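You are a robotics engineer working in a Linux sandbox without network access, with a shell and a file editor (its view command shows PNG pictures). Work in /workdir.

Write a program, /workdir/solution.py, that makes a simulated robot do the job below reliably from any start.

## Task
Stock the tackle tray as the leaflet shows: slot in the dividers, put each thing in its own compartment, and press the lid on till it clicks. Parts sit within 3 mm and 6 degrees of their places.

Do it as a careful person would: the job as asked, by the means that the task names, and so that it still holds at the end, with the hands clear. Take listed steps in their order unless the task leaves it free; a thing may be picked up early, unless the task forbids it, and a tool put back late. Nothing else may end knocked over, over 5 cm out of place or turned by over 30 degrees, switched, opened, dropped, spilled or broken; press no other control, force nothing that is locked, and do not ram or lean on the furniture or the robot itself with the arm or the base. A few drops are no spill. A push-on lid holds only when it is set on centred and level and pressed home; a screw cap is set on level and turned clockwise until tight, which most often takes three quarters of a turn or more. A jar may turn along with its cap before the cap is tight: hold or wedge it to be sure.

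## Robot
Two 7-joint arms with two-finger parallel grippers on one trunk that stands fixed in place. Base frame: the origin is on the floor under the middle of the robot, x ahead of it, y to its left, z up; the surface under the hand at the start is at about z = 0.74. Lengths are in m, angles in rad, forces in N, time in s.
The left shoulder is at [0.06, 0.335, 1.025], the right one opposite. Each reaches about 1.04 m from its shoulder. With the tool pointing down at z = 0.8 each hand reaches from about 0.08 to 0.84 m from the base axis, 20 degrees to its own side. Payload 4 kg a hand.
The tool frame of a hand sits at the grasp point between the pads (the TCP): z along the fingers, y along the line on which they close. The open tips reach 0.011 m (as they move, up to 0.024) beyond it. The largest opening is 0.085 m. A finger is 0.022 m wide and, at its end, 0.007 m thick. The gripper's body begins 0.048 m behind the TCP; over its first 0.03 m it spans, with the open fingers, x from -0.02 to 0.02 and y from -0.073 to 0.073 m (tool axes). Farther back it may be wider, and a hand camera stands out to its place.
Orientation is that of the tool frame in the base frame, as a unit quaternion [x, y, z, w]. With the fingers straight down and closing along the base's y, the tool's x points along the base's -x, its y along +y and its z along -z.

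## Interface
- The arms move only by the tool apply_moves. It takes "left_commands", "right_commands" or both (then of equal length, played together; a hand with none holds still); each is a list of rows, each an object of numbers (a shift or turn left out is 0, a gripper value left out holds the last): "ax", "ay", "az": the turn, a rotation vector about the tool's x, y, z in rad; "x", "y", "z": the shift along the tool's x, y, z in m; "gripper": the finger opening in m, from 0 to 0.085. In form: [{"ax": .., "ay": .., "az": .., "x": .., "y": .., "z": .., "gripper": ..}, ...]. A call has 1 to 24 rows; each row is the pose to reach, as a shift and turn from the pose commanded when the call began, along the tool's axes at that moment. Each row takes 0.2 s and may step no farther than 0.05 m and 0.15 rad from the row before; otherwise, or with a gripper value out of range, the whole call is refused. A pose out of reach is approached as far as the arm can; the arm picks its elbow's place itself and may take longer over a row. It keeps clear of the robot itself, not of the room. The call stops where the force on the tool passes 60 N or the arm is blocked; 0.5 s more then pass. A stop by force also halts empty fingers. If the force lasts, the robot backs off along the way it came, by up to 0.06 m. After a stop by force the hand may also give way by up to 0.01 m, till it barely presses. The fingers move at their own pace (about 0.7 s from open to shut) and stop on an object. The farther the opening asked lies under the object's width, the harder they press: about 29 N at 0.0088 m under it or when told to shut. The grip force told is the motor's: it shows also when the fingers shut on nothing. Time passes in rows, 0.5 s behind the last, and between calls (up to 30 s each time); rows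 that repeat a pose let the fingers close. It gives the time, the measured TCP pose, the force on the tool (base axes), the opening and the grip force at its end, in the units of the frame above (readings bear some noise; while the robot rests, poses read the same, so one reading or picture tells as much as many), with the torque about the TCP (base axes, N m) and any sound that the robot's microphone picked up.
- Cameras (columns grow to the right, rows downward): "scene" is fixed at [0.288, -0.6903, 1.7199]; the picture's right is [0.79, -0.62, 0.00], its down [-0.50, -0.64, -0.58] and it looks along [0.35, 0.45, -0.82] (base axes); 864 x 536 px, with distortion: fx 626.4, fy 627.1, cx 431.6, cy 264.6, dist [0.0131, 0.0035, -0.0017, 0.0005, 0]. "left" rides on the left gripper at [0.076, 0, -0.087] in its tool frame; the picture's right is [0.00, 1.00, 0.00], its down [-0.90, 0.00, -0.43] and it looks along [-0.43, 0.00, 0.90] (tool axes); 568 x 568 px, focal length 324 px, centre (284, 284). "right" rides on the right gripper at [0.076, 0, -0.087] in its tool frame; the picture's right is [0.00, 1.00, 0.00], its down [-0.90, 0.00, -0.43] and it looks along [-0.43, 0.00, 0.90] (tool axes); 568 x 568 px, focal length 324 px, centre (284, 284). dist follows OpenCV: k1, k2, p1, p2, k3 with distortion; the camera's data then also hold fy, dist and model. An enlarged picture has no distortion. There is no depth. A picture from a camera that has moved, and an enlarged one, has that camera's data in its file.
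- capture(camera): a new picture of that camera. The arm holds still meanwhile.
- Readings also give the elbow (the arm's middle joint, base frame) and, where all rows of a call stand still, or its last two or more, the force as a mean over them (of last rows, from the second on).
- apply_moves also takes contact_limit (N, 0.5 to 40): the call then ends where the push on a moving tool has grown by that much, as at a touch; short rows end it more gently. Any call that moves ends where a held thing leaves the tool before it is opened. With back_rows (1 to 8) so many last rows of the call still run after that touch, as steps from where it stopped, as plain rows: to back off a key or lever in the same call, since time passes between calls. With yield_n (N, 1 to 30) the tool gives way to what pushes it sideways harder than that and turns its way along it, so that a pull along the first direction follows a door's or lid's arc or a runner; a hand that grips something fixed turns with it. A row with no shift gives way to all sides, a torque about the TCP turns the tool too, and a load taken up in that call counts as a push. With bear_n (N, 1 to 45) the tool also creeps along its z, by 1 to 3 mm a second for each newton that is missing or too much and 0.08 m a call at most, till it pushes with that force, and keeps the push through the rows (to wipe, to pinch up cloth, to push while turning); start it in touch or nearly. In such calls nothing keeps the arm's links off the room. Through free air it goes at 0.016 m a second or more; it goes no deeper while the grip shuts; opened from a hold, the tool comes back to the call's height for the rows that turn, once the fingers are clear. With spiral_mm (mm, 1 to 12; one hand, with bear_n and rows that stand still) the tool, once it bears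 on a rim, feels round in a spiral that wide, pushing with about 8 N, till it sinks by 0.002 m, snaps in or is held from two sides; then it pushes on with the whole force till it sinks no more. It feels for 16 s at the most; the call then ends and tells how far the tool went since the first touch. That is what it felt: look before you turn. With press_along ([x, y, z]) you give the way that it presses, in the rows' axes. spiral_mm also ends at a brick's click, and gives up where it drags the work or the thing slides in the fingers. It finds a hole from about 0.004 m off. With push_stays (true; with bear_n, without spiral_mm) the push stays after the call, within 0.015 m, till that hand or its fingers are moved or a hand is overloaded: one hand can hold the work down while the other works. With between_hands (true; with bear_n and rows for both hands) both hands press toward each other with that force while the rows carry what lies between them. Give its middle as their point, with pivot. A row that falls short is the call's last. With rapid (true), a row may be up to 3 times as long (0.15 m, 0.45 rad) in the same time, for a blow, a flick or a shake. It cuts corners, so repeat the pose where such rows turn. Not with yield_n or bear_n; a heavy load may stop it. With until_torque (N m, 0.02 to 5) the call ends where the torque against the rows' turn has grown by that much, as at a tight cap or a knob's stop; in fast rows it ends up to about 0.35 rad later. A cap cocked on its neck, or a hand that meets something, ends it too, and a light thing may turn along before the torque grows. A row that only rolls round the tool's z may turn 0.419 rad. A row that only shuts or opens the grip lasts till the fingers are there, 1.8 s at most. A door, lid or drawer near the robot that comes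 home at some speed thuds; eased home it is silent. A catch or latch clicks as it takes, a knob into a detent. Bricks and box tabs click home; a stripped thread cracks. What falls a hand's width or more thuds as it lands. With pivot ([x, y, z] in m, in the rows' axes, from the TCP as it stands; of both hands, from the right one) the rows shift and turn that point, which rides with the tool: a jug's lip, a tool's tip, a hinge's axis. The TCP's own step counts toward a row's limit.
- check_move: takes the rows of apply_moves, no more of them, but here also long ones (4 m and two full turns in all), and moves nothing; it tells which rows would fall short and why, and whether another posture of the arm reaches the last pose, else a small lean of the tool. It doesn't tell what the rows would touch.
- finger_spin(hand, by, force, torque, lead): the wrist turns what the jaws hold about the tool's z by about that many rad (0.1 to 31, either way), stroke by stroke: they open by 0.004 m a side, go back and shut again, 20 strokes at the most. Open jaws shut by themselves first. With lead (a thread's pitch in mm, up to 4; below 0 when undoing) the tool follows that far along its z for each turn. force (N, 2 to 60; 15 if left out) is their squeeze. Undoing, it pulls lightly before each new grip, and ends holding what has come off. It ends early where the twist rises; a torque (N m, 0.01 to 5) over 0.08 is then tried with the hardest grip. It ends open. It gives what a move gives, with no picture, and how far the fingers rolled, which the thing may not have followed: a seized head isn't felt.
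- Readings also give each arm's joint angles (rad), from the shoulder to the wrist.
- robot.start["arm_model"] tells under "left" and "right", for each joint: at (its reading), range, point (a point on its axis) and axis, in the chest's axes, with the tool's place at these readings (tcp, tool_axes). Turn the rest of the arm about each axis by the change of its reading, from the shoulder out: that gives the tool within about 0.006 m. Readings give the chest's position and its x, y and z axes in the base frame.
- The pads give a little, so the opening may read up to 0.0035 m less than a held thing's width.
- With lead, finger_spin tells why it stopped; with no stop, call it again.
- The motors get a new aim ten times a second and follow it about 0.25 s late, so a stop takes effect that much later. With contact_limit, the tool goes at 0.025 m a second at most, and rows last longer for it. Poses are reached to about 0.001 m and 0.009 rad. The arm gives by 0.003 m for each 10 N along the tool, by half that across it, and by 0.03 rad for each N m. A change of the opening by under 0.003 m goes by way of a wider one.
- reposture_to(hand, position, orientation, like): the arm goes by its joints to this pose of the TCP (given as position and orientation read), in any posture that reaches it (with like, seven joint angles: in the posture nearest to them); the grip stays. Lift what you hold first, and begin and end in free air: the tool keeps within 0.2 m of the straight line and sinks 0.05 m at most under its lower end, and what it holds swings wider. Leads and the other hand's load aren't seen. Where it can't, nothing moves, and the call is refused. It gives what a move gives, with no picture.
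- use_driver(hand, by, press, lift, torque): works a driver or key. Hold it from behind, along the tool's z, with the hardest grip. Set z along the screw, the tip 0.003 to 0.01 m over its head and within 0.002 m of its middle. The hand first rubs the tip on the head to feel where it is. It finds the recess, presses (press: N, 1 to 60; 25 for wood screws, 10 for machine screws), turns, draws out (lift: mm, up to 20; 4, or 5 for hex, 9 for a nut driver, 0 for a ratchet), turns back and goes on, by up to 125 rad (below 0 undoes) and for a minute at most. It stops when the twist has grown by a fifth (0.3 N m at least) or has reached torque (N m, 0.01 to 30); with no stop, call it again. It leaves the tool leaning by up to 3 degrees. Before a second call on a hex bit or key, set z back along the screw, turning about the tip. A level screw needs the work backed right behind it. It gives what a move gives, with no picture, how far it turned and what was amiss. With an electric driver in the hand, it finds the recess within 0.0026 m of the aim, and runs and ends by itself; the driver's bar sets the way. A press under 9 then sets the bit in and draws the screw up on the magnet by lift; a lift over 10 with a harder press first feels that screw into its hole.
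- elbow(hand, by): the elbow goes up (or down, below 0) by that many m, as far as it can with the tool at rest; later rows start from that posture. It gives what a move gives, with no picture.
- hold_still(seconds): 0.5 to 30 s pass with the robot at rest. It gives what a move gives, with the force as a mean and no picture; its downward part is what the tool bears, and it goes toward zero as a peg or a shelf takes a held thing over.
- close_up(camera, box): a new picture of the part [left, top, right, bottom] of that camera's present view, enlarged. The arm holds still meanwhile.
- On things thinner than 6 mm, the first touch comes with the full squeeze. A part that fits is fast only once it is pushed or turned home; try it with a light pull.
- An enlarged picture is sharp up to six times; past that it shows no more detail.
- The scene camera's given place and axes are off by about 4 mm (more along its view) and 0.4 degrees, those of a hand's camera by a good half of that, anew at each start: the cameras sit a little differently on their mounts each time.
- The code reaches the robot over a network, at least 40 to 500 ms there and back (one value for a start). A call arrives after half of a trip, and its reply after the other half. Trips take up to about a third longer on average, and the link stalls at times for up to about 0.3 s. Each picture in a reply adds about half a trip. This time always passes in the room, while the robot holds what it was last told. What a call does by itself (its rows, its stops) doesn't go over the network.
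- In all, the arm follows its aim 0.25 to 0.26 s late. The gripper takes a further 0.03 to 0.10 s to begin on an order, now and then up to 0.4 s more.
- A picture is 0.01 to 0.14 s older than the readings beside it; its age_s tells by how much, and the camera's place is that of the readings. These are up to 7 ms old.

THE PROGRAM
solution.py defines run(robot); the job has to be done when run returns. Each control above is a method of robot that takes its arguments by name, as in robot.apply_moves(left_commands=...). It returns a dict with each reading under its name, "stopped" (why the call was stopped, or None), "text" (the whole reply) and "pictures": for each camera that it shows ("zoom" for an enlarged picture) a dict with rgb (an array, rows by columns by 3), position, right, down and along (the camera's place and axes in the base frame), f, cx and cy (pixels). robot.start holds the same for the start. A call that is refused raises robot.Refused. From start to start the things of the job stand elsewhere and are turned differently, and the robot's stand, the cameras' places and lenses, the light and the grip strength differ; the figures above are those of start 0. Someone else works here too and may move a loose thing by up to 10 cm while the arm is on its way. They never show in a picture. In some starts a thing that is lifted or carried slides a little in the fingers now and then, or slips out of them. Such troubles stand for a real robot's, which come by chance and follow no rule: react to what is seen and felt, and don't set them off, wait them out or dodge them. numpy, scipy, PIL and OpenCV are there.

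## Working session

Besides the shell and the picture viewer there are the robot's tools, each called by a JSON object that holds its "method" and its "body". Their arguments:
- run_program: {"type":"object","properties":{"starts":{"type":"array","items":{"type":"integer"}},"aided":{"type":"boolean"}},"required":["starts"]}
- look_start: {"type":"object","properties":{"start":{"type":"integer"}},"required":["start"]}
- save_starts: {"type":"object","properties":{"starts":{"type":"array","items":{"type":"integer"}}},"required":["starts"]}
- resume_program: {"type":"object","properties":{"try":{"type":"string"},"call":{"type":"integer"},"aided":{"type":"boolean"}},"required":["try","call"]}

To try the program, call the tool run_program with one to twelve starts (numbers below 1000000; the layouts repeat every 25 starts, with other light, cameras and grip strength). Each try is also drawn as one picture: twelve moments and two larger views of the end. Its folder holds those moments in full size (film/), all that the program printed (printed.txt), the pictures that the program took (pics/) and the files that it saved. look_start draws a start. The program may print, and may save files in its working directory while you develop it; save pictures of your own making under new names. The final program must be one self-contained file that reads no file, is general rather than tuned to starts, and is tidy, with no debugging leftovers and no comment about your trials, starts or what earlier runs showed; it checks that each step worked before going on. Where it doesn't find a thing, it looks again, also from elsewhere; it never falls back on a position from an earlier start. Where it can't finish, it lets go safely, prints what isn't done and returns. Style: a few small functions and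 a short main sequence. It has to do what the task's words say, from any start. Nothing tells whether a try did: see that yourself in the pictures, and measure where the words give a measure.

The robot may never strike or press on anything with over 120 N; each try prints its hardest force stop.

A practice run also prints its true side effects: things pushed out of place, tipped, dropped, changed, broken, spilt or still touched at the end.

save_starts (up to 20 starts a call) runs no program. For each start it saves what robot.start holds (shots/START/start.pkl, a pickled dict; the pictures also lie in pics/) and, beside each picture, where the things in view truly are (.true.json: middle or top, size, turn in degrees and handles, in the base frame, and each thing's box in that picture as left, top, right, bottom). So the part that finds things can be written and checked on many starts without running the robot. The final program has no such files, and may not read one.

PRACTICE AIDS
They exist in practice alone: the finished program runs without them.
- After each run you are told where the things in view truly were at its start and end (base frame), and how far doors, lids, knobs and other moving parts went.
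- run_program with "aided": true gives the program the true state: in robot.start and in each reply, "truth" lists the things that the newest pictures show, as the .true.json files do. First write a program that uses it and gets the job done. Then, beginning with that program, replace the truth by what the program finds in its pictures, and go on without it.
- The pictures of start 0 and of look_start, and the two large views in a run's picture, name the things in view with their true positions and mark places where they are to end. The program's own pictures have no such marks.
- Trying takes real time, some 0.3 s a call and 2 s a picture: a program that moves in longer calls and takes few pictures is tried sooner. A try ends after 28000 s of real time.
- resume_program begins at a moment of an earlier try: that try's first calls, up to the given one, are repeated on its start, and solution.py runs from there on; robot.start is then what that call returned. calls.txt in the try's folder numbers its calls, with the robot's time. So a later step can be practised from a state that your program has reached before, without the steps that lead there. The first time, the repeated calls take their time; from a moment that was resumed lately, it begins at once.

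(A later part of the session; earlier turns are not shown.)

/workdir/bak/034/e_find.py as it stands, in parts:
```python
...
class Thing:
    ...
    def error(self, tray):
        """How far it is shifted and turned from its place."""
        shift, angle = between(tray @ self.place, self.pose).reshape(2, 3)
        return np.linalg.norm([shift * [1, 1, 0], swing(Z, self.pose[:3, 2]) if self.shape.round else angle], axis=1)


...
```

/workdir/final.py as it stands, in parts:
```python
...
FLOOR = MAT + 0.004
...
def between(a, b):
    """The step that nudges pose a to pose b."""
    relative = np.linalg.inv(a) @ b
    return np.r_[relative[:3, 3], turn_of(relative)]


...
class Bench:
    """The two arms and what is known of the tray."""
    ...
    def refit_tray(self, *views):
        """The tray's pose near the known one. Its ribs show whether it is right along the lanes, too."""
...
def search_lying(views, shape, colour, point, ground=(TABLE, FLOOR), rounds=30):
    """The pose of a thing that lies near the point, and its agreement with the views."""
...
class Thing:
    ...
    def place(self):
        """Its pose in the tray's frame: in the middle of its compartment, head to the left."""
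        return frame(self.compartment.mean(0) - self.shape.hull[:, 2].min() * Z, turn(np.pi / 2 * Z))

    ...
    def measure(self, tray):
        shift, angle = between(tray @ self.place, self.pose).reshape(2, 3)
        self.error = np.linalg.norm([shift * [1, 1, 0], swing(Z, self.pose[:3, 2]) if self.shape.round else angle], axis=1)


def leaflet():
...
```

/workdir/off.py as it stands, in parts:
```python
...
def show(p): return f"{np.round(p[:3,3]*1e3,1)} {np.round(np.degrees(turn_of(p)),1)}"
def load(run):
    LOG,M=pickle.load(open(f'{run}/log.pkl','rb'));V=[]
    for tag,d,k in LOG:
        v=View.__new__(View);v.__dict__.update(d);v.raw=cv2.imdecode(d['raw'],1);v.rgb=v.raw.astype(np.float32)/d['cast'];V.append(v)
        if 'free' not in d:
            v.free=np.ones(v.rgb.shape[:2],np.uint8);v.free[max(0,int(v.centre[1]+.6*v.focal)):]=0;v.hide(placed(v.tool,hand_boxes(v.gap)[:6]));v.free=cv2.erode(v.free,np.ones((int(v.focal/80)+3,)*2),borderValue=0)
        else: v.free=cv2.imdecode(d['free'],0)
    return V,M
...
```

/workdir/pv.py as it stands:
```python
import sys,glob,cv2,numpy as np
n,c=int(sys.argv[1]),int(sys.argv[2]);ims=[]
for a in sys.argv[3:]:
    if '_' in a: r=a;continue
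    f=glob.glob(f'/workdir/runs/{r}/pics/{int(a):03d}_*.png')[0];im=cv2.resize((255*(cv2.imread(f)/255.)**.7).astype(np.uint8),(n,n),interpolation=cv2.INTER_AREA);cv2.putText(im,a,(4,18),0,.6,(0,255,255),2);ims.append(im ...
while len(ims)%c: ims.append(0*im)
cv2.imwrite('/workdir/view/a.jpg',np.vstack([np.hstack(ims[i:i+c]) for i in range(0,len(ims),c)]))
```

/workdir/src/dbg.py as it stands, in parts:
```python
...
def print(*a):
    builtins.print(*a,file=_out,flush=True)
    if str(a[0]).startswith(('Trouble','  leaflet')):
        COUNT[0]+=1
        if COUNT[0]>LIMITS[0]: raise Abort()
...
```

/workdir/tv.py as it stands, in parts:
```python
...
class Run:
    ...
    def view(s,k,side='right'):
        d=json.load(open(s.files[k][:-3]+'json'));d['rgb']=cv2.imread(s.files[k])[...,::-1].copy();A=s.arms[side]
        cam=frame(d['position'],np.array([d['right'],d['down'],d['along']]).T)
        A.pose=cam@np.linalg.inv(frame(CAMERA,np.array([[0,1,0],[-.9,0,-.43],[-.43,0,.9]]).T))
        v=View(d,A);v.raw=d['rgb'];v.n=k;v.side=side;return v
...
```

```bash
cd /workdir && cat tv.py; python tv.py 050_start295 250 700 | head -150
```

```text
# views of a tidy run, rebuilt from its pics
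from off import *
import off,json
class Run:
    def __init__(s,run):
        s.dir=glob.glob(f'/workdir/runs/{run}*')[0]
        s.files={int(os.path.basename(f).split('_')[0]):f for f in glob.glob(s.dir+'/pics/*.png') if '/000_' not in f}
        s.keys=sorted(s.files);s.arms={}
        p=off.__dict__.get('print');off.print=lambda *a:None
        for side,ks in (('right',s.keys[1:5]),('left',s.keys[5:9])):
            class A: mount=np.zeros(6);cast=np.ones(3,np.float32);gap=.085
            class O: pose=frame((0,0,5));gap=.085
            A.side=side;A.other=O;s.arms[side]=A
            if side=='right': s.tray=spot_tray(s.view(s.keys[0],side))
            t=calibrate(A,[s.view(k,side) for k in ks],s.tray,LEVEL)
            if side=='right': s.tray=t
        off.print=p or print
    def view(s,k,side='right'):
        d=json.load(open(s.files[k][:-3]+'json'));d['rgb']=cv2.imread(s.files[k])[...,::-1].copy();A=s.arms[side]
        cam=frame(d['position'],np.array([d['right'],d['down'],d['along']]).T)
        A.pose=cam@np.linalg.inv(frame(CAMERA,np.array([[0,1,0],[-.9,0,-.43],[-.43,0,.9]]).T))
        v=View(d,A);v.raw=d['rgb'];v.n=k;v.side=side;return v
    def info(s,k):
        d=json.load(open(s.files[k][:-3]+'json'));p=np.array(d['position']);R=np.array([d['right'],d['down'],d['along']]).T
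        r=R@[(284-d['cx'])/d['f'],(284-d['cy'])/d['f'],1];return os.path.basename(s.files[k])[:-4],np.round(1e3*(p+r*(.76-p[2])/r[2]))[:2].astype(int).tolist(),int(p[2]*1e3),int(d['f'])
if __name__=='__main__':
    R=Run(sys.argv[1]);print(show(R.tray))
    print('; '.join(' '.join(map(str,R.info(k))) for k in R.keys if int(sys.argv[2])<=k<=int(sys.argv[3])))
[690.3 -80.1 790. ] [ 0.  0. -0.]
251_left [713, 240] 1064 323; 253_left [773, 80] 1069 323; 256_zoom [589, 332] 955 1082; 259_zoom [589, 329] 955 1069; 264_left [590, 323] 903 323; 270_left [626, -221] 898 323; 271_zoom [626, -263] 898 499; 272_zoom [611, -117] 1034 1372; 282_zoom [624, -191] 958 1010; 286_zoom [624, -193] 959 1010; 294_zoom [615, -193] 957 999; 298_zoom [616, -189] 957 999; 301_zoom [759, 298] 949 1082; 304_zoom [759, 291] 949 1082; 311_left [755, 290] 885 323; 316_left [624, -168] 912 323; 317_zoom [623, -207] 912 505; 318_zoom [607, -61] 1033 1483; 329_zoom [622, -146] 957 1010; 332_zoom [621, -148] 958 1010; 341_zoom [620, -153] 958 1021; 344_zoom [621, -151] 957 1010; 347_zoom [770, 113] 946 1179; 350_zoom [769, 109] 947 1179; 354_left [761, 106] 877 323; 359_left [621, -115] 901 323; 360_zoom [620, -167] 900 466; 361_zoom [607, -5] 1033 1642; 372_zoom [623, -101] 959 1108; 375_zoom [621, -103] 957 1108; 379_zoom [578, 222] 952 1179; 382_zoom [578, 217] 952 1179; 385_left [578, 201] 893 323; 391_left [623, -57] 919 323; 392_zoom [622, -96] 919 464; 393_zoom [608, 49] 1033 1768; 407_zoom [622, -56] 958 1108; 411_zoom [621, -59] 957 1108; 415_zoom [617, 182] 954 1094; 418_zoom [617, 179] 953 1094; 421_left [629, 188] 898 323; 425_left [621, -14] 925 323; 427_zoom [620, -55] 925 471; 428_zoom [604, 121] 1034 1876; 438_zoom [622, -11] 958 1033; 441_zoom [622, -15] 959 1033; 444_zoom [513, 129] 953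 1094; 448_zoom [513, 129] 953 1082; 451_right [514, 141] 901 323; 457_right [622, 35] 926 323; 458_zoom [623, 76] 926 471; 459_zoom [607, -49] 1035 1352; 472_zoom [623, 35] 958 1033; 475_zoom [622, 30] 959 1033; 479_zoom [670, 292] 955 875; 482_zoom [670, 290] 954 867; 487_left [670, 289] 894 323; 497_zoom [520, 140] 956 867; 500_zoom [520, 139] 956 867; 506_right [520, 141] 896 323; 511_right [683, -157] 919 323; 512_zoom [683, -138] 919 459; 513_zoom [682, -293] 1033 1916; 527_zoom [683, -169] 958 843; 530_zoom [682, -170] 959 843; 533_zoom [460, -50] 953 875; 536_zoom [463, -52] 953 875; 540_right [463, -51] 896 323; 546_right [683, -64] 922 323; 547_zoom [683, -45] 922 462; 548_zoom [684, -183] 1033 1703; 559_zoom [683, -78] 959 843; 562_zoom [682, -81] 959 843; 565_zoom [586, 112] 955 884; 568_zoom [588, 110] 955 884; 572_left [607, 121] 895 323; 576_left [685, 23] 919 323; 577_zoom [685, -37] 919 489; 578_zoom [685, 130] 1033 1916; 592_zoom [685, 11] 954 843; 595_zoom [684, 9] 958 843; 605_zoom [684, 8] 958 836; 608_zoom [685, 9] 953 836; 612_zoom [811, 203] 950 702; 615_zoom [810, 196] 948 702; 617_zoom [446, 142] 954 656; 620_zoom [446, 143] 954 656; 622_zoom [816, 199] 950 676; 625_zoom [816, 198] 949 671; 630_left [830, 192] 906 323; 642_zoom [531, 131] 953 647; 645_zoom [531, 130] 952 643; 649_right [528, 123] 894 323; 654_right [746, -142] 915 323; 655_zoom [746, -109] 915 469; 656_zoom [760, -265] 1034 1916; 668_zoom [743, -146] 958 643; 671_zoom [742, -148] 959 643; 675_zoom [448, 148] 952 691; 678_zoom [444, 140] 951 686; 685_right [447, 162] 881 323; 698_zoom [523, 127] 954 647
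```

```bash
cd /workdir && python - <<'E'
import pickle
O=pickle.load(open('t41_050.pkl','rb'))
for o in O:
    if o[0].endswith('293') and 'first bobber' in o[1]: print(o[2],o[3].round(1),round(o[4],1),round(o[5],2))
E
python tv.py 050_start293 400 620 | head -120
```

```text
513 [ 4.3 -1.1 -0.9] 1.9 1.04
516 [ 3.3 -0.8 -1.1] 1.7 1.03
526 [ 3.1 -0.8 -1. ] 1.4 1.04
529 [ 2.8  0.2 -1. ] 0.2 0.86
539 [ 0.4  1.9 -0.9] 1.2 1.02
542 [ 1.7  2.5 -1.2] 0.3 0.89
551 [ 2.7  2.6 -1. ] 0.5 1.03
555 [ 1.4  3.2 -0.8] 0.9 0.89
564 [-0.2  4.  -0.4] 0.8 1.0
567 [ 1.3  4.1 -0.9] 0.9 0.88
582 [ 2.3  4.3 -1. ] 0.7 1.03
585 [1.5 4.  1. ] 2.7 0.92
595 [ 0.5  2.6 -1. ] 1.4 1.02
598 [ 0.3  3.2 -0.8] 0.4 0.99
607 [ 1.4  2.7 -0.9] 0.7 1.03
610 [ 1.2  3.  -0.9] 2.1 1.0
619 [ 2.2  2.9 -1. ] 0.6 1.03
846 [ 2.4  2.8 -0.4] 0.8 1.01
[ 690.  -230.3  790. ] [ 0.   0.  -0.1]
403_zoom [836, 66] 939 1226; 407_zoom [834, 59] 940 1226; 412_left [849, 57] 904 323; 421_zoom [589, 1] 954 1135; 425_zoom [588, 0] 955 1135; 428_right [599, 4] 894 323; 433_right [624, -212] 919 323; 434_zoom [624, -172] 919 466; 435_zoom [610, -298] 1033 1642; 448_zoom [626, -208] 960 1121; 451_zoom [625, -211] 959 1121; 455_zoom [600, 193] 953 1121; 458_zoom [600, 189] 953 1121; 464_right [601, 202] 900 323; 470_right [624, -174] 937 323; 471_zoom [624, -136] 937 474; 472_zoom [606, -254] 1032 1507; 481_zoom [625, -163] 960 1045; 484_zoom [624, -167] 959 1033; 488_zoom [505, 24] 952 1021; 491_zoom [502, 29] 954 1021; 494_right [502, 34] 899 323; 501_right [623, -117] 926 323; 502_zoom [622, -75] 926 474; 503_zoom [604, -201] 1032 1352; 513_zoom [623, -117] 959 1033; 516_zoom [622, -122] 960 1045; 526_zoom [626, -123] 957 1033; 529_zoom [627, -118] 958 1045; 539_zoom [625, -122] 957 1033; 542_zoom [626, -117] 958 1033; 551_zoom [622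, -119] 958 1033; 555_zoom [623, -115] 958 1033; 564_zoom [624, -119] 956 1033; 567_zoom [625, -115] 957 1033; 582_zoom [622, -117] 958 1033; 585_zoom [622, -114] 958 1033; 595_zoom [624, -117] 959 1045; 598_zoom [625, -113] 959 1045; 607_zoom [622, -119] 958 1033; 610_zoom [622, -115] 958 1033; 619_zoom [623, -118] 957 1033
```

```bash
cd /workdir && cat > t48.py <<'E'
from tv import *
R=Run('050_start295');off.print=lambda *a:None
B=Bench.__new__(Bench)
for a,b,name in [(282,286,'swivel'),(294,298,'swivel'),(329,332,'split'),(341,344,'split'),(372,375,'second sinker'),(407,411,'first sinker'),(438,441,'second bobber')]:
  for side in ('left','right'):
    B.tray=R.tray
    th=next(t for t in leaflet() if name in t.name)
    views=[R.view(a,side),R.view(b,side)]
    try: B.tray=B.refit_tray(*views)
    except Trouble as e: print(a,side,e)
    th.pose,ag=search_lying(views,th.shape,th.colour,(B.tray@th.place)[:3,3],(FLOOR,FLOOR));th.measure(B.tray)
    print(a,side,th.name,((between(B.tray,th.pose)[:3]-th.place[:3,3])*1e3).round(1),np.degrees(th.error[1]).round(1),ag.mean().round(2),show(B.tray))
E
python t48.py; python pv.py 380 5 runs/050_start295 294 298 341 344 372 375 407 411 438 441
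```

```text
282 left the tray is not where it was
282 left swivel pot [-13.4  -1.1   0.9] 0.2 0.8 [690.3 -80.1 790. ] [ 0.  0. -0.]
282 right the tray is not where it was
282 right swivel pot [-13.7   1.2   0.3] 0.2 0.98 [690.3 -80.1 790. ] [ 0.  0. -0.]
294 left the tray is not where it was
294 left swivel pot [-8.8 -1.8  1.1] 0.4 0.82 [690.3 -80.1 790. ] [ 0.  0. -0.]
294 right the tray is not where it was
294 right swivel pot [-8.8  0.   0.8] 0.2 1.0 [690.3 -80.1 790. ] [ 0.  0. -0.]
329 left the tray is not where it was
329 left split shot pot [-9.6 -2.4  1.5] 2.2 0.59 [690.3 -80.1 790. ] [ 0.  0. -0.]
329 right the tray is not where it was
329 right split shot pot [-9.6 -4.5 -0.4] 0.9 0.69 [690.3 -80.1 790. ] [ 0.  0. -0.]
341 left the tray is not where it was
341 left split shot pot [-8.2  2.6  1.1] 0.1 0.62 [690.3 -80.1 790. ] [ 0.  0. -0.]
341 right the tray is not where it was
341 right split shot pot [-8.2  0.6 -0.5] 0.5 0.78 [690.3 -80.1 790. ] [ 0.  0. -0.]
372 left the tray is not where it was
372 left second sinker [-9.   0.7  1.2] 1.7 0.56 [690.3 -80.1 790. ] [ 0.  0. -0.]
372 right the tray is not where it was
372 right second sinker [-8.1  0.5  1.1] 0.4 0.69 [690.3 -80.1 790. ] [ 0.  0. -0.]
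407 left the tray is not where it was
407 left first sinker [-7.2 -3.1  0.9] 0.0 0.52 [690.3 -80.1 790. ] [ 0.  0. -0.]
407 right the tray is not where it was
407 right first sinker [-7.6 -0.1  1.5] 0.6 0.68 [690.3 -80.1 790. ] [ 0.  0. -0.]
438 left the tray is not where it was
438 left second bobber [-6.5 -2.3  0.8] 2.8 0.85 [690.3 -80.1 790. ] [ 0.  0. -0.]
438 right the tray is not where it was
438 right second bobber [-6.6 -0.1  0. ] 1.6 1.04 [690.3 -80.1 790. ] [ 0.  0. -0.]Traceback (most recent call last):
  File "/workdir/pv.py", line 5, in <module>
    f=glob.glob(f'/workdir/runs/{r}/pics/{int(a):03d}_*.png')[0];im=cv2.resize((255*(cv2.imread(f)/255.)**.7).astype(np.uint8),(n,n),interpolation=cv2.INTER_AREA);cv2.putText(im,a,(4,18),0,.6,(0,255,255),2);ims.append(im)
      ~~~~~~~~~~~~~~~~~~~~~~~~~~~~~~~~~~~~~~~~~~~~~~~~~~~~~~~^^^
IndexError: list index out of range
```

View /workdir/view/a.jpg

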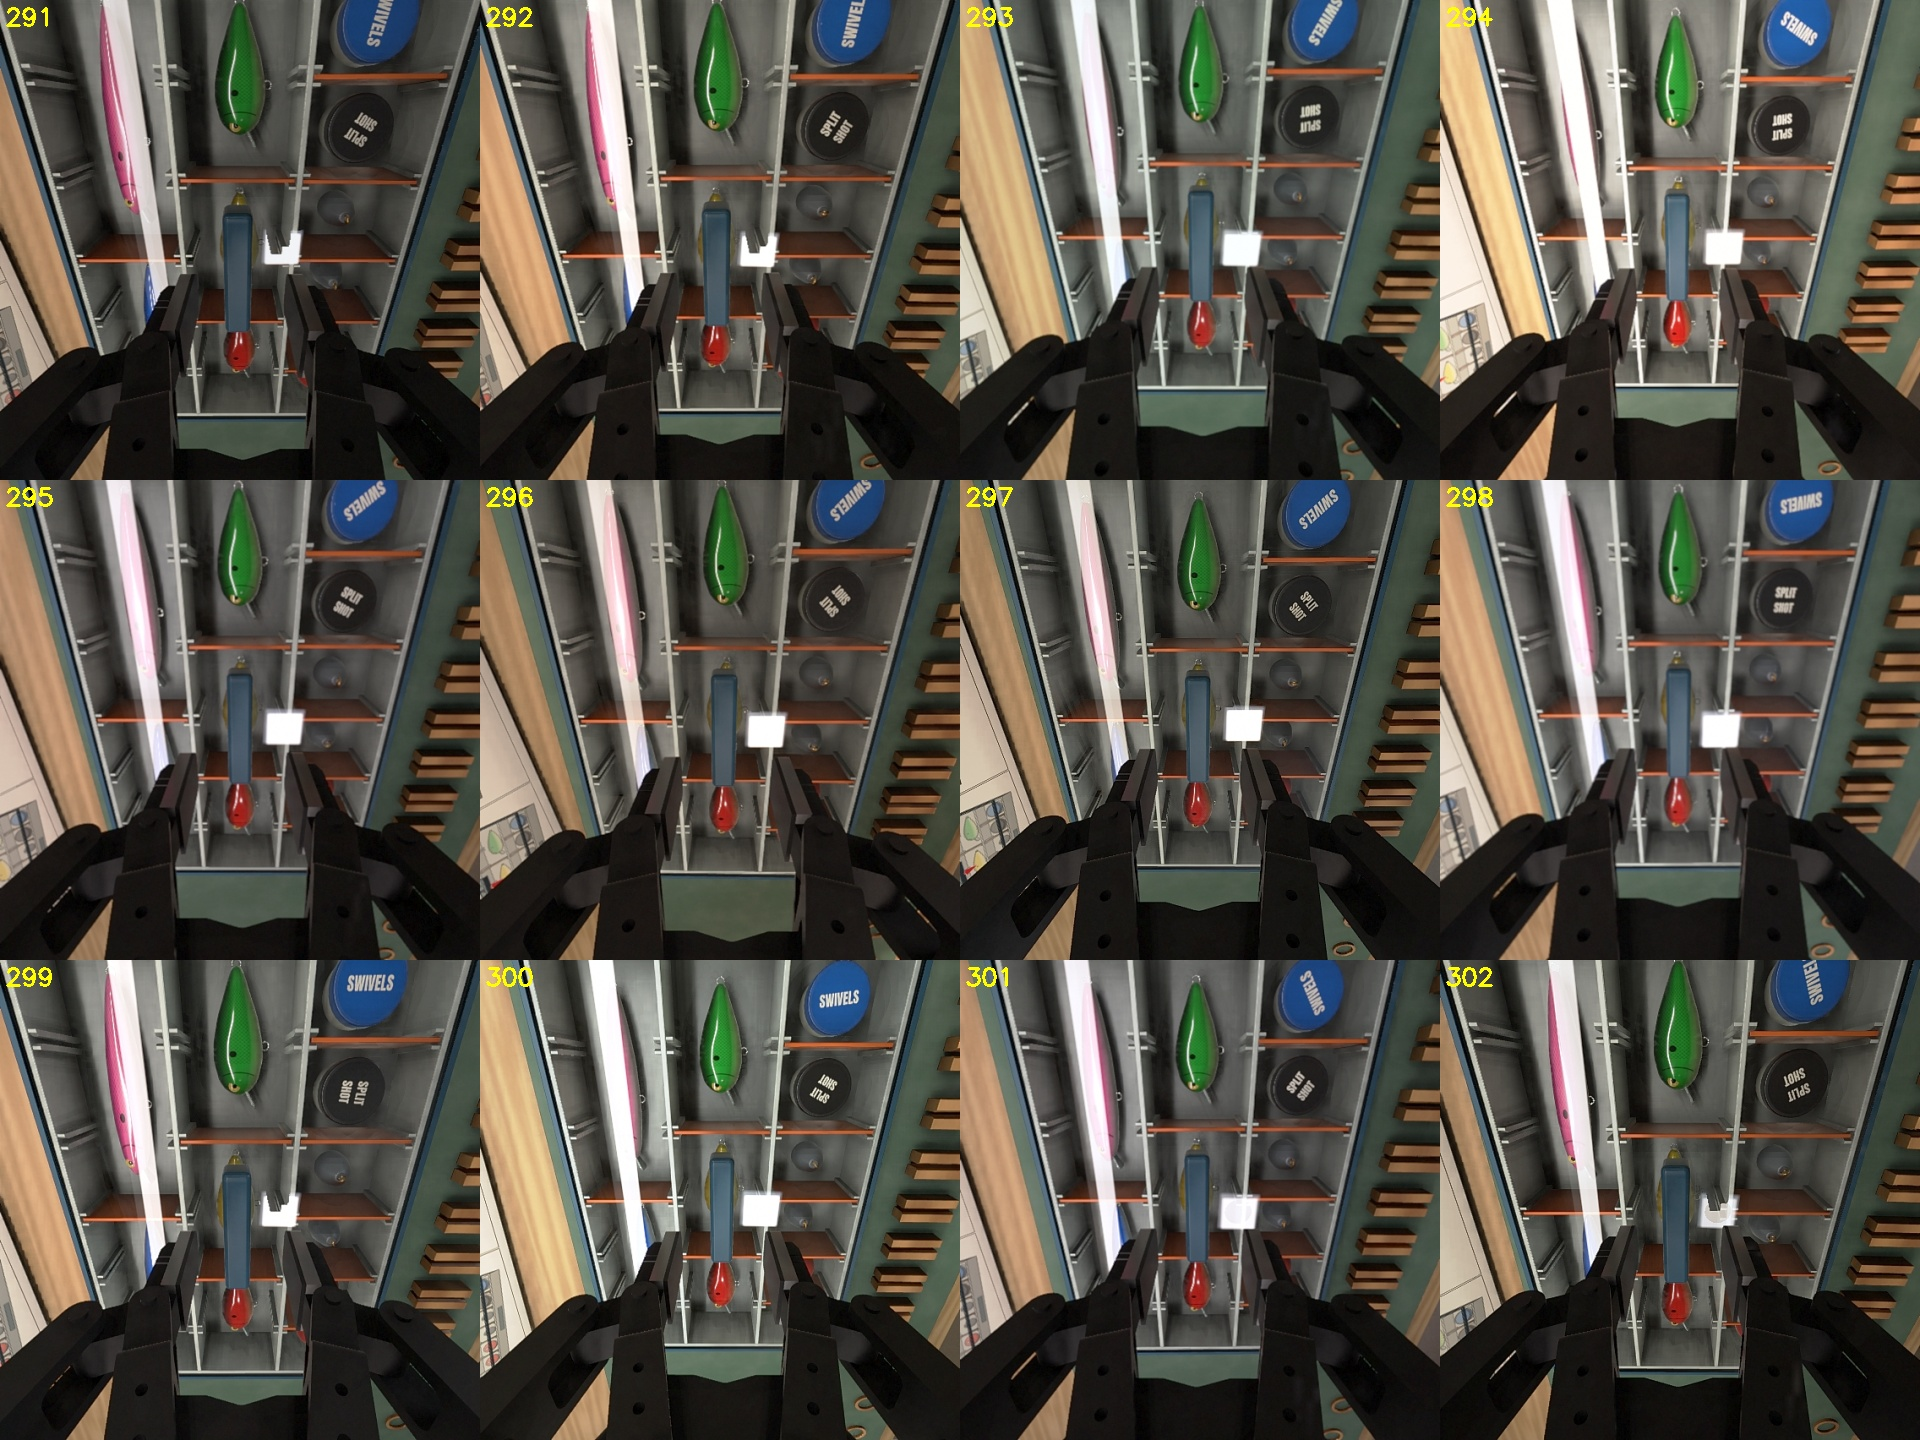

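```bash
cd /workdir && sed -i 's/B.tray=R.tray/B.tray=shifted(R.tray,-0.008*X)/; s/for side in (.left.,.right.)/for side in ("right",)/' t48.py && python t48.py; python pv.py 380 5 050_start293 502 513 516 526 529 539 542 551 555 564 567 582 585 595 598 607 610 619 846; sed -n 500,625p runs/050_start293/calls.txt | cut -c1-220
```

```text
282 right swivel pot [-5.2  0.7  0.1] 0.3 0.98 [682.2 -79.7 790. ] [ 0.   0.  -0.2]
294 right swivel pot [-0.3 -0.3  1.1] 0.4 1.0 [682.2 -79.8 790. ] [ 0.   0.  -0.2]
329 right split shot pot [-1.4 -4.9 -0.2] 0.1 0.71 [682.3 -79.9 790. ] [ 0.   0.  -0.2]
341 right split shot pot [ 0.   0.2 -0.6] 0.2 0.79 [682.3 -79.8 790. ] [ 0.   0.  -0.2]
372 right second sinker [-0.1  0.4  1.5] 0.1 0.66 [682.2 -80.  790. ] [ 0.   0.  -0.1]
407 right first sinker [ 0.7 -0.3  1.6] 0.5 0.66 [681.9 -80.2 790. ] [ 0.   0.  -0.3]
438 right second bobber [ 0.7 -0.2  0.1] 1.2 1.05 [682.6 -80.3 790. ] [ 0.   0.  -0.4]
500 1084.0 s apply_moves
501 1085.4 s apply_moves
502 1086.7 s apply_moves
503 1091.2 s apply_moves
504 1094.1 s apply_moves
505 1096.1 s apply_moves
506 1097.2 s apply_moves
507 1098.6 s apply_moves
508 1099.0 s close_up
509 1104.8 s apply_moves
510 1106.0 s apply_moves
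511 1106.4 s close_up
512 1115.0 s apply_moves
513 1116.2 s apply_moves
514 1117.5 s apply_moves
515 1118.8 s apply_moves
516 1120.0 s apply_moves
517 1121.3 s apply_moves
518 1125.6 s apply_moves
519 1128.7 s apply_moves
520 1131.3 s apply_moves
521 1134.0 s apply_moves
522 1136.0 s apply_moves
523 1137.1 s apply_moves
524 1138.5 s apply_moves
525 1138.9 s close_up
526 1144.8 s apply_moves
527 1146.1 s apply_moves
528 1146.4 s close_up
529 1154.8 s apply_moves
530 1156.1 s apply_moves
531 1157.4 s apply_moves
532 1161.7 s apply_moves
533 1164.7 s apply_moves
534 1167.9 s apply_moves
535 1169.9 s apply_moves
536 1171.0 s apply_moves
537 1172.4 s apply_moves
538 1172.8 s close_up
539 1178.6 s apply_moves
540 1179.9 s apply_moves
541 1180.2 s close_up
542 1188.6 s apply_moves
543 1189.8 s apply_moves
544 1194.0 s apply_moves
545 1196.9 s apply_moves
546 1198.9 s apply_moves
547 1200.0 s apply_moves
548 1201.4 s apply_moves
549 1201.8 s close_up
550 1207.6 s apply_moves
551 1208.8 s apply_moves
552 1209.2 s close_up
553 1218.4 s apply_moves
554 1219.7 s apply_moves
555 1223.8 s apply_moves
556 1226.7 s apply_moves
557 1229.5 s apply_moves
558 1231.5 s apply_moves
559 1232.6 s apply_moves
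560 1234.1 s apply_moves
561 1234.4 s close_up
562 1240.2 s apply_moves
563 1241.5 s apply_moves
564 1241.8 s close_up
565 1245.9 s apply_moves
566 1248.0 s apply_moves
567 1248.3 s close_up
568 1254.1 s apply_moves
569 1256.0 s apply_moves
570 1256.3 s close_up
571 1266.5 s apply_moves
572 1268.4 s apply_moves
573 1269.6 s apply_moves
574 1270.9 s apply_moves
575 1272.1 s apply_moves
576 1272.5 s capture
577 1275.1 s apply_moves
578 1276.7 s apply_moves
579 1282.4 s apply_moves
580 1284.2 s apply_moves
581 1286.9 s apply_moves
582 1288.3 s apply_moves
583 1290.8 s apply_moves
584 1295.6 s apply_moves
585 1299.7 s apply_moves
586 1300.0 s close_up
587 1305.8 s apply_moves
588 1307.7 s apply_moves
589 1308.0 s close_up
590 1318.5 s apply_moves
591 1320.9 s apply_moves
592 1322.2 s apply_moves
593 1323.4 s apply_moves
594 1323.8 s capture
595 1326.2 s apply_moves
596 1327.8 s apply_moves
597 1331.7 s apply_moves
598 1336.0 s apply_moves
599 1336.3 s capture
600 1336.8 s close_up
601 1337.4 s close_up
602 1339.5 s apply_moves
603 1340.8 s apply_moves
604 1344.5 s apply_moves
605 1346.0 s apply_moves
606 1347.3 s apply_moves
607 1349.7 s apply_moves
608 1350.8 s apply_moves
609 1352.2 s apply_moves
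610 1352.5 s close_up
611 1358.5 s apply_moves
612 1359.8 s apply_moves
613 1360.1 s close_up
614 1365.7 s apply_moves
615 1369.7 s apply_moves
616 1370.0 s close_up
617 1375.8 s apply_moves
618 1378.4 s apply_moves
619 1378.8 s close_up
620 1388.5 s apply_moves
621 1389.8 s apply_moves
622 1391.0 s apply_moves
623 1391.4 s capture
624 1394.0 s apply_moves
625 1395.7 s apply_moves
```

View /workdir/view/a.jpg

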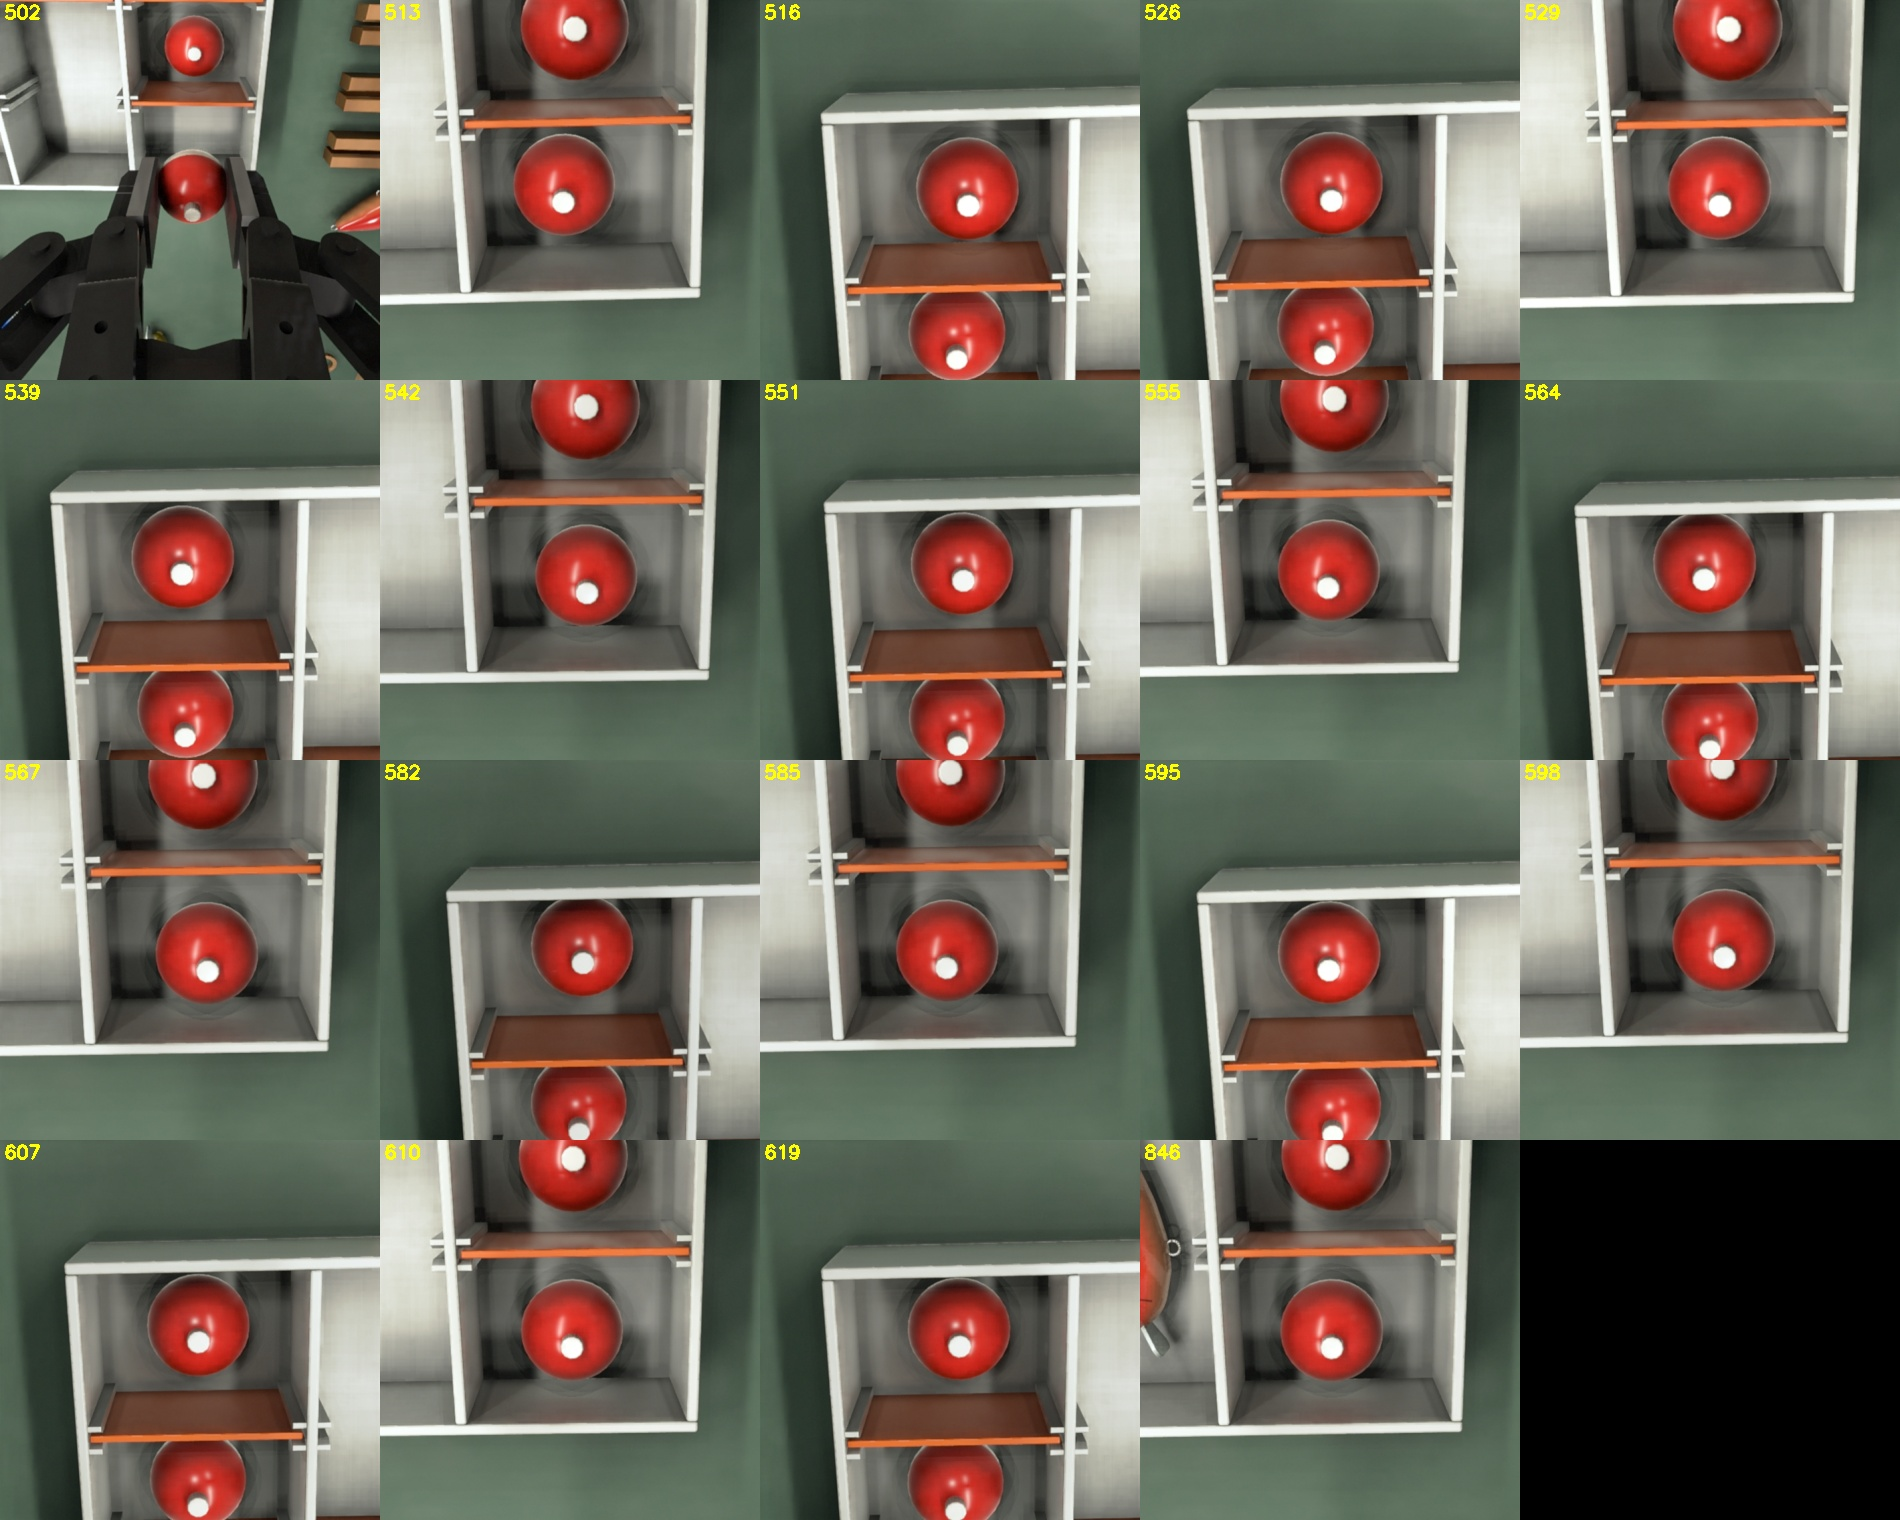

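```bash
cd /workdir; cat mk.sh; ls src; cat src/h_main.py; python - <<'E'
import pickle
O=pickle.load(open('t41_048.pkl','rb'))
for run in sorted({o[0] for o in O}):
  for n in ('first bobber','second bobber'):
    L=[o for o in O if o[:2]==(run,n)]
    print(run[-3:],n,' '.join(f'{o[2]}:{o[3][0]:.1f},{o[3][1]:.1f}@{o[4]:.0f}' for o in L))
E
ls runs | cut -c1-3 | uniq -c | tail -22 | tr '\n' ' '; grep -n "print" src/f_*.py src/e_*.py | cut -c1-230
```

```text
#!/bin/bash
cd /workdir; cat src/[a-h]_*.py src/dbg.py src/x_$1.py > solution.py; mkdir -p /tmp/smoke; cd /tmp/smoke; python - <<'E'
import runpy,pickle
class R:
    start=pickle.load(open('/workdir/shots/104/start.pkl','rb'))
    class Refused(Exception): pass
    def __getattr__(s,k): raise SystemExit('smoke ok')
runpy.run_path('/workdir/solution.py')['run'](R());print(open('out.txt').read())
E
a_base.py
b_tray.py
c_div.py
d_shape.py
dbg.py
e_find.py
f_move.py
g_lid.py
h_main.py
x_collect.py
x_div.py
x_drop.py
x_fall.py
x_fall2.py
x_fing.py
x_full.py
x_leaf.py
x_mix.py
x_one.py
x_plain.py
x_prof.py
x_res.py
# ---------------------------------------------------------------- the job

def do_job(bench):
    """Work through the leaflet's steps; gives what is left undone."""
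    if not bench.attempt(bench.calibrate):
        return "the dividers, the tackle and the lid"
    tackle = Tackle(bench)
    for count in range(len(SLOTS)):
        if not bench.attempt(slot_divider, tackle, count, tries=8):
            return f"{len(SLOTS) - count} of the dividers, the tackle and the lid"
    stock(tackle)
    if missing := [thing.name for thing in tackle.things if not thing.done]:
        return f"the {', the '.join(missing)} and the lid"
    undone = [f"the exact placing of the {thing.name}" for thing in tackle.things if (thing.error > TOLERANCE).any()]
    return " and ".join(undone + ["the lid"] * (not bench.attempt(close_lid, bench)))


def run(robot):
    bench = Bench(robot)
    undone = do_job(bench)
    bench.attempt(bench.withdraw)
    print(f"Not done: {undone}." if undone else "The tray is stocked and its lid has clicked on.")
279 first bobber 534:0.8,-0.4@2 918:0.7,0.4@1
279 second bobber 479:0.3,1.0@1 912:0.6,0.9@1
280 first bobber 458:-1.1,1.4@1
280 second bobber 
281 first bobber 707:0.3,-0.3@2 1172:-0.3,-6.1@35 1199:-0.3,1.8@2
281 second bobber 672:0.6,0.1@1 1095:-0.7,7.5@0 1098:0.3,6.7@0 1109:1.1,7.1@1 1112:1.1,6.2@1 1120:2.1,6.3@2 1123:2.2,6.7@1 1133:1.7,8.4@25 1161:-2.3,-0.3@2
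282 first bobber 501:-1.5,0.4@34 545:1.1,0.1@3 1139:1.7,0.1@1
282 second bobber 468:1.4,0.2@1 1133:1.5,-0.4@2
283 first bobber 537:0.8,0.1@1
283 second bobber 488:4.7,-0.3@0 492:-0.8,-0.3@2 503:-1.2,-0.1@1
284 first bobber 518:1.2,1.6@1 849:1.7,1.6@1
284 second bobber 482:0.8,1.1@1 844:1.0,0.6@1
285 first bobber 499:1.4,-0.2@1 811:1.3,-0.2@2
285 second bobber 431:0.1,-1.1@1 806:-0.1,-0.3@2
286 first bobber 553:-0.4,0.8@1 905:-0.4,0.7@2
286 second bobber 498:0.1,0.0@1 900:-0.2,-0.2@2
287 first bobber 557:-0.3,1.0@1 825:0.1,1.6@2
287 second bobber 528:1.3,-0.1@2 820:1.2,0.6@1
288 first bobber 497:-0.3,0.4@1 883:0.0,0.3@2
288 second bobber 461:0.4,0.7@2 878:0.7,0.7@1
289 first bobber 473:-0.4,-0.8@1
289 second bobber 439:0.0,0.5@1
290 first bobber 455:0.2,0.9@2
290 second bobber 420:0.8,1.2@2
      1 029       1 030       1 031       1 032       1 033      12 034      12 035      12 036       1 037       1 038       1 039       1 040       1 041       1 042       1 043       1 044       1 045      12 046      10 047      12 048       1 049      12 050 src/f_move.py:161:    print('  plan',[(m.arm.side[0],round(float(m.cost),1)) for m in moves],'spot',spot,round(onward,1))
src/f_move.py:174:    print('  track',[v.n for v in views],between(expected,pose)*[1e3,1e3,1e3,57.3,57.3,57.3],agreement.ravel());note('track',thing.name,views,pose)
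src/f_move.py:194:    print('  took',round(arm.gap*1e3,1),between(move.pick,arm.pose)*1e3,arm.force)
src/f_move.py:255:        print('  laid',(arm.pose-put)[:3,3]*1e3,arm.force,round(arm.gap*1e3,1),extra(arm))
src/f_move.py:269:    print('  staged',(arm.pose-move.put)[:3,3]*1e3,arm.force,round(arm.gap*1e3,1))
src/f_move.py:294:    print('  drag',arm.side,gap,att(pose),len(strokes),strokes[-1][0]*1e3,round(np.degrees(strokes[-1][1]),1),(arm.pose-pose)[:3,3]*1e3,arm.force)
src/f_move.py:349:    if host is thing: print('  error',round(thing.error[0]*1e3,1),round(np.degrees(thing.error[1]),1),between(bench.tray@thing.place,thing.pose)*[1e3,1e3,1e3,57.3,57.3,57.3])
src/f_move.py:362:        print('  move',move.arm.side,round(move.cost,1),round(move.gap,3),'pick',att(move.pick),'put',att(move.put))
src/f_move.py:376:        print(thing.name,patience,spent,'t',round(max(tackle.bench.left.reply['t'],tackle.bench.right.reply['t'])),clock())
src/e_find.py:153:        print('  leaflet',foot_x,left_y,[v.n for v in views])
src/e_find.py:169:                print('  sighted',thing.name,round(merit,2),show(pose))
src/e_find.py:204:        print('  inspect',views[0].side,[v.n for v in views],show(pose),'tilt',round(tilt(pose)),'moved',(pose-thing.pose)[:3,3]*1e3,agreement.ravel());note('inspect',thing.name,views,pose)
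src/e_find.py:222:            print('  rummage',host.name,[v.n for v in views],show(pose),'tilt',round(tilt(pose)),agreement.ravel());note('inspect',thing.name,views,pose)
```

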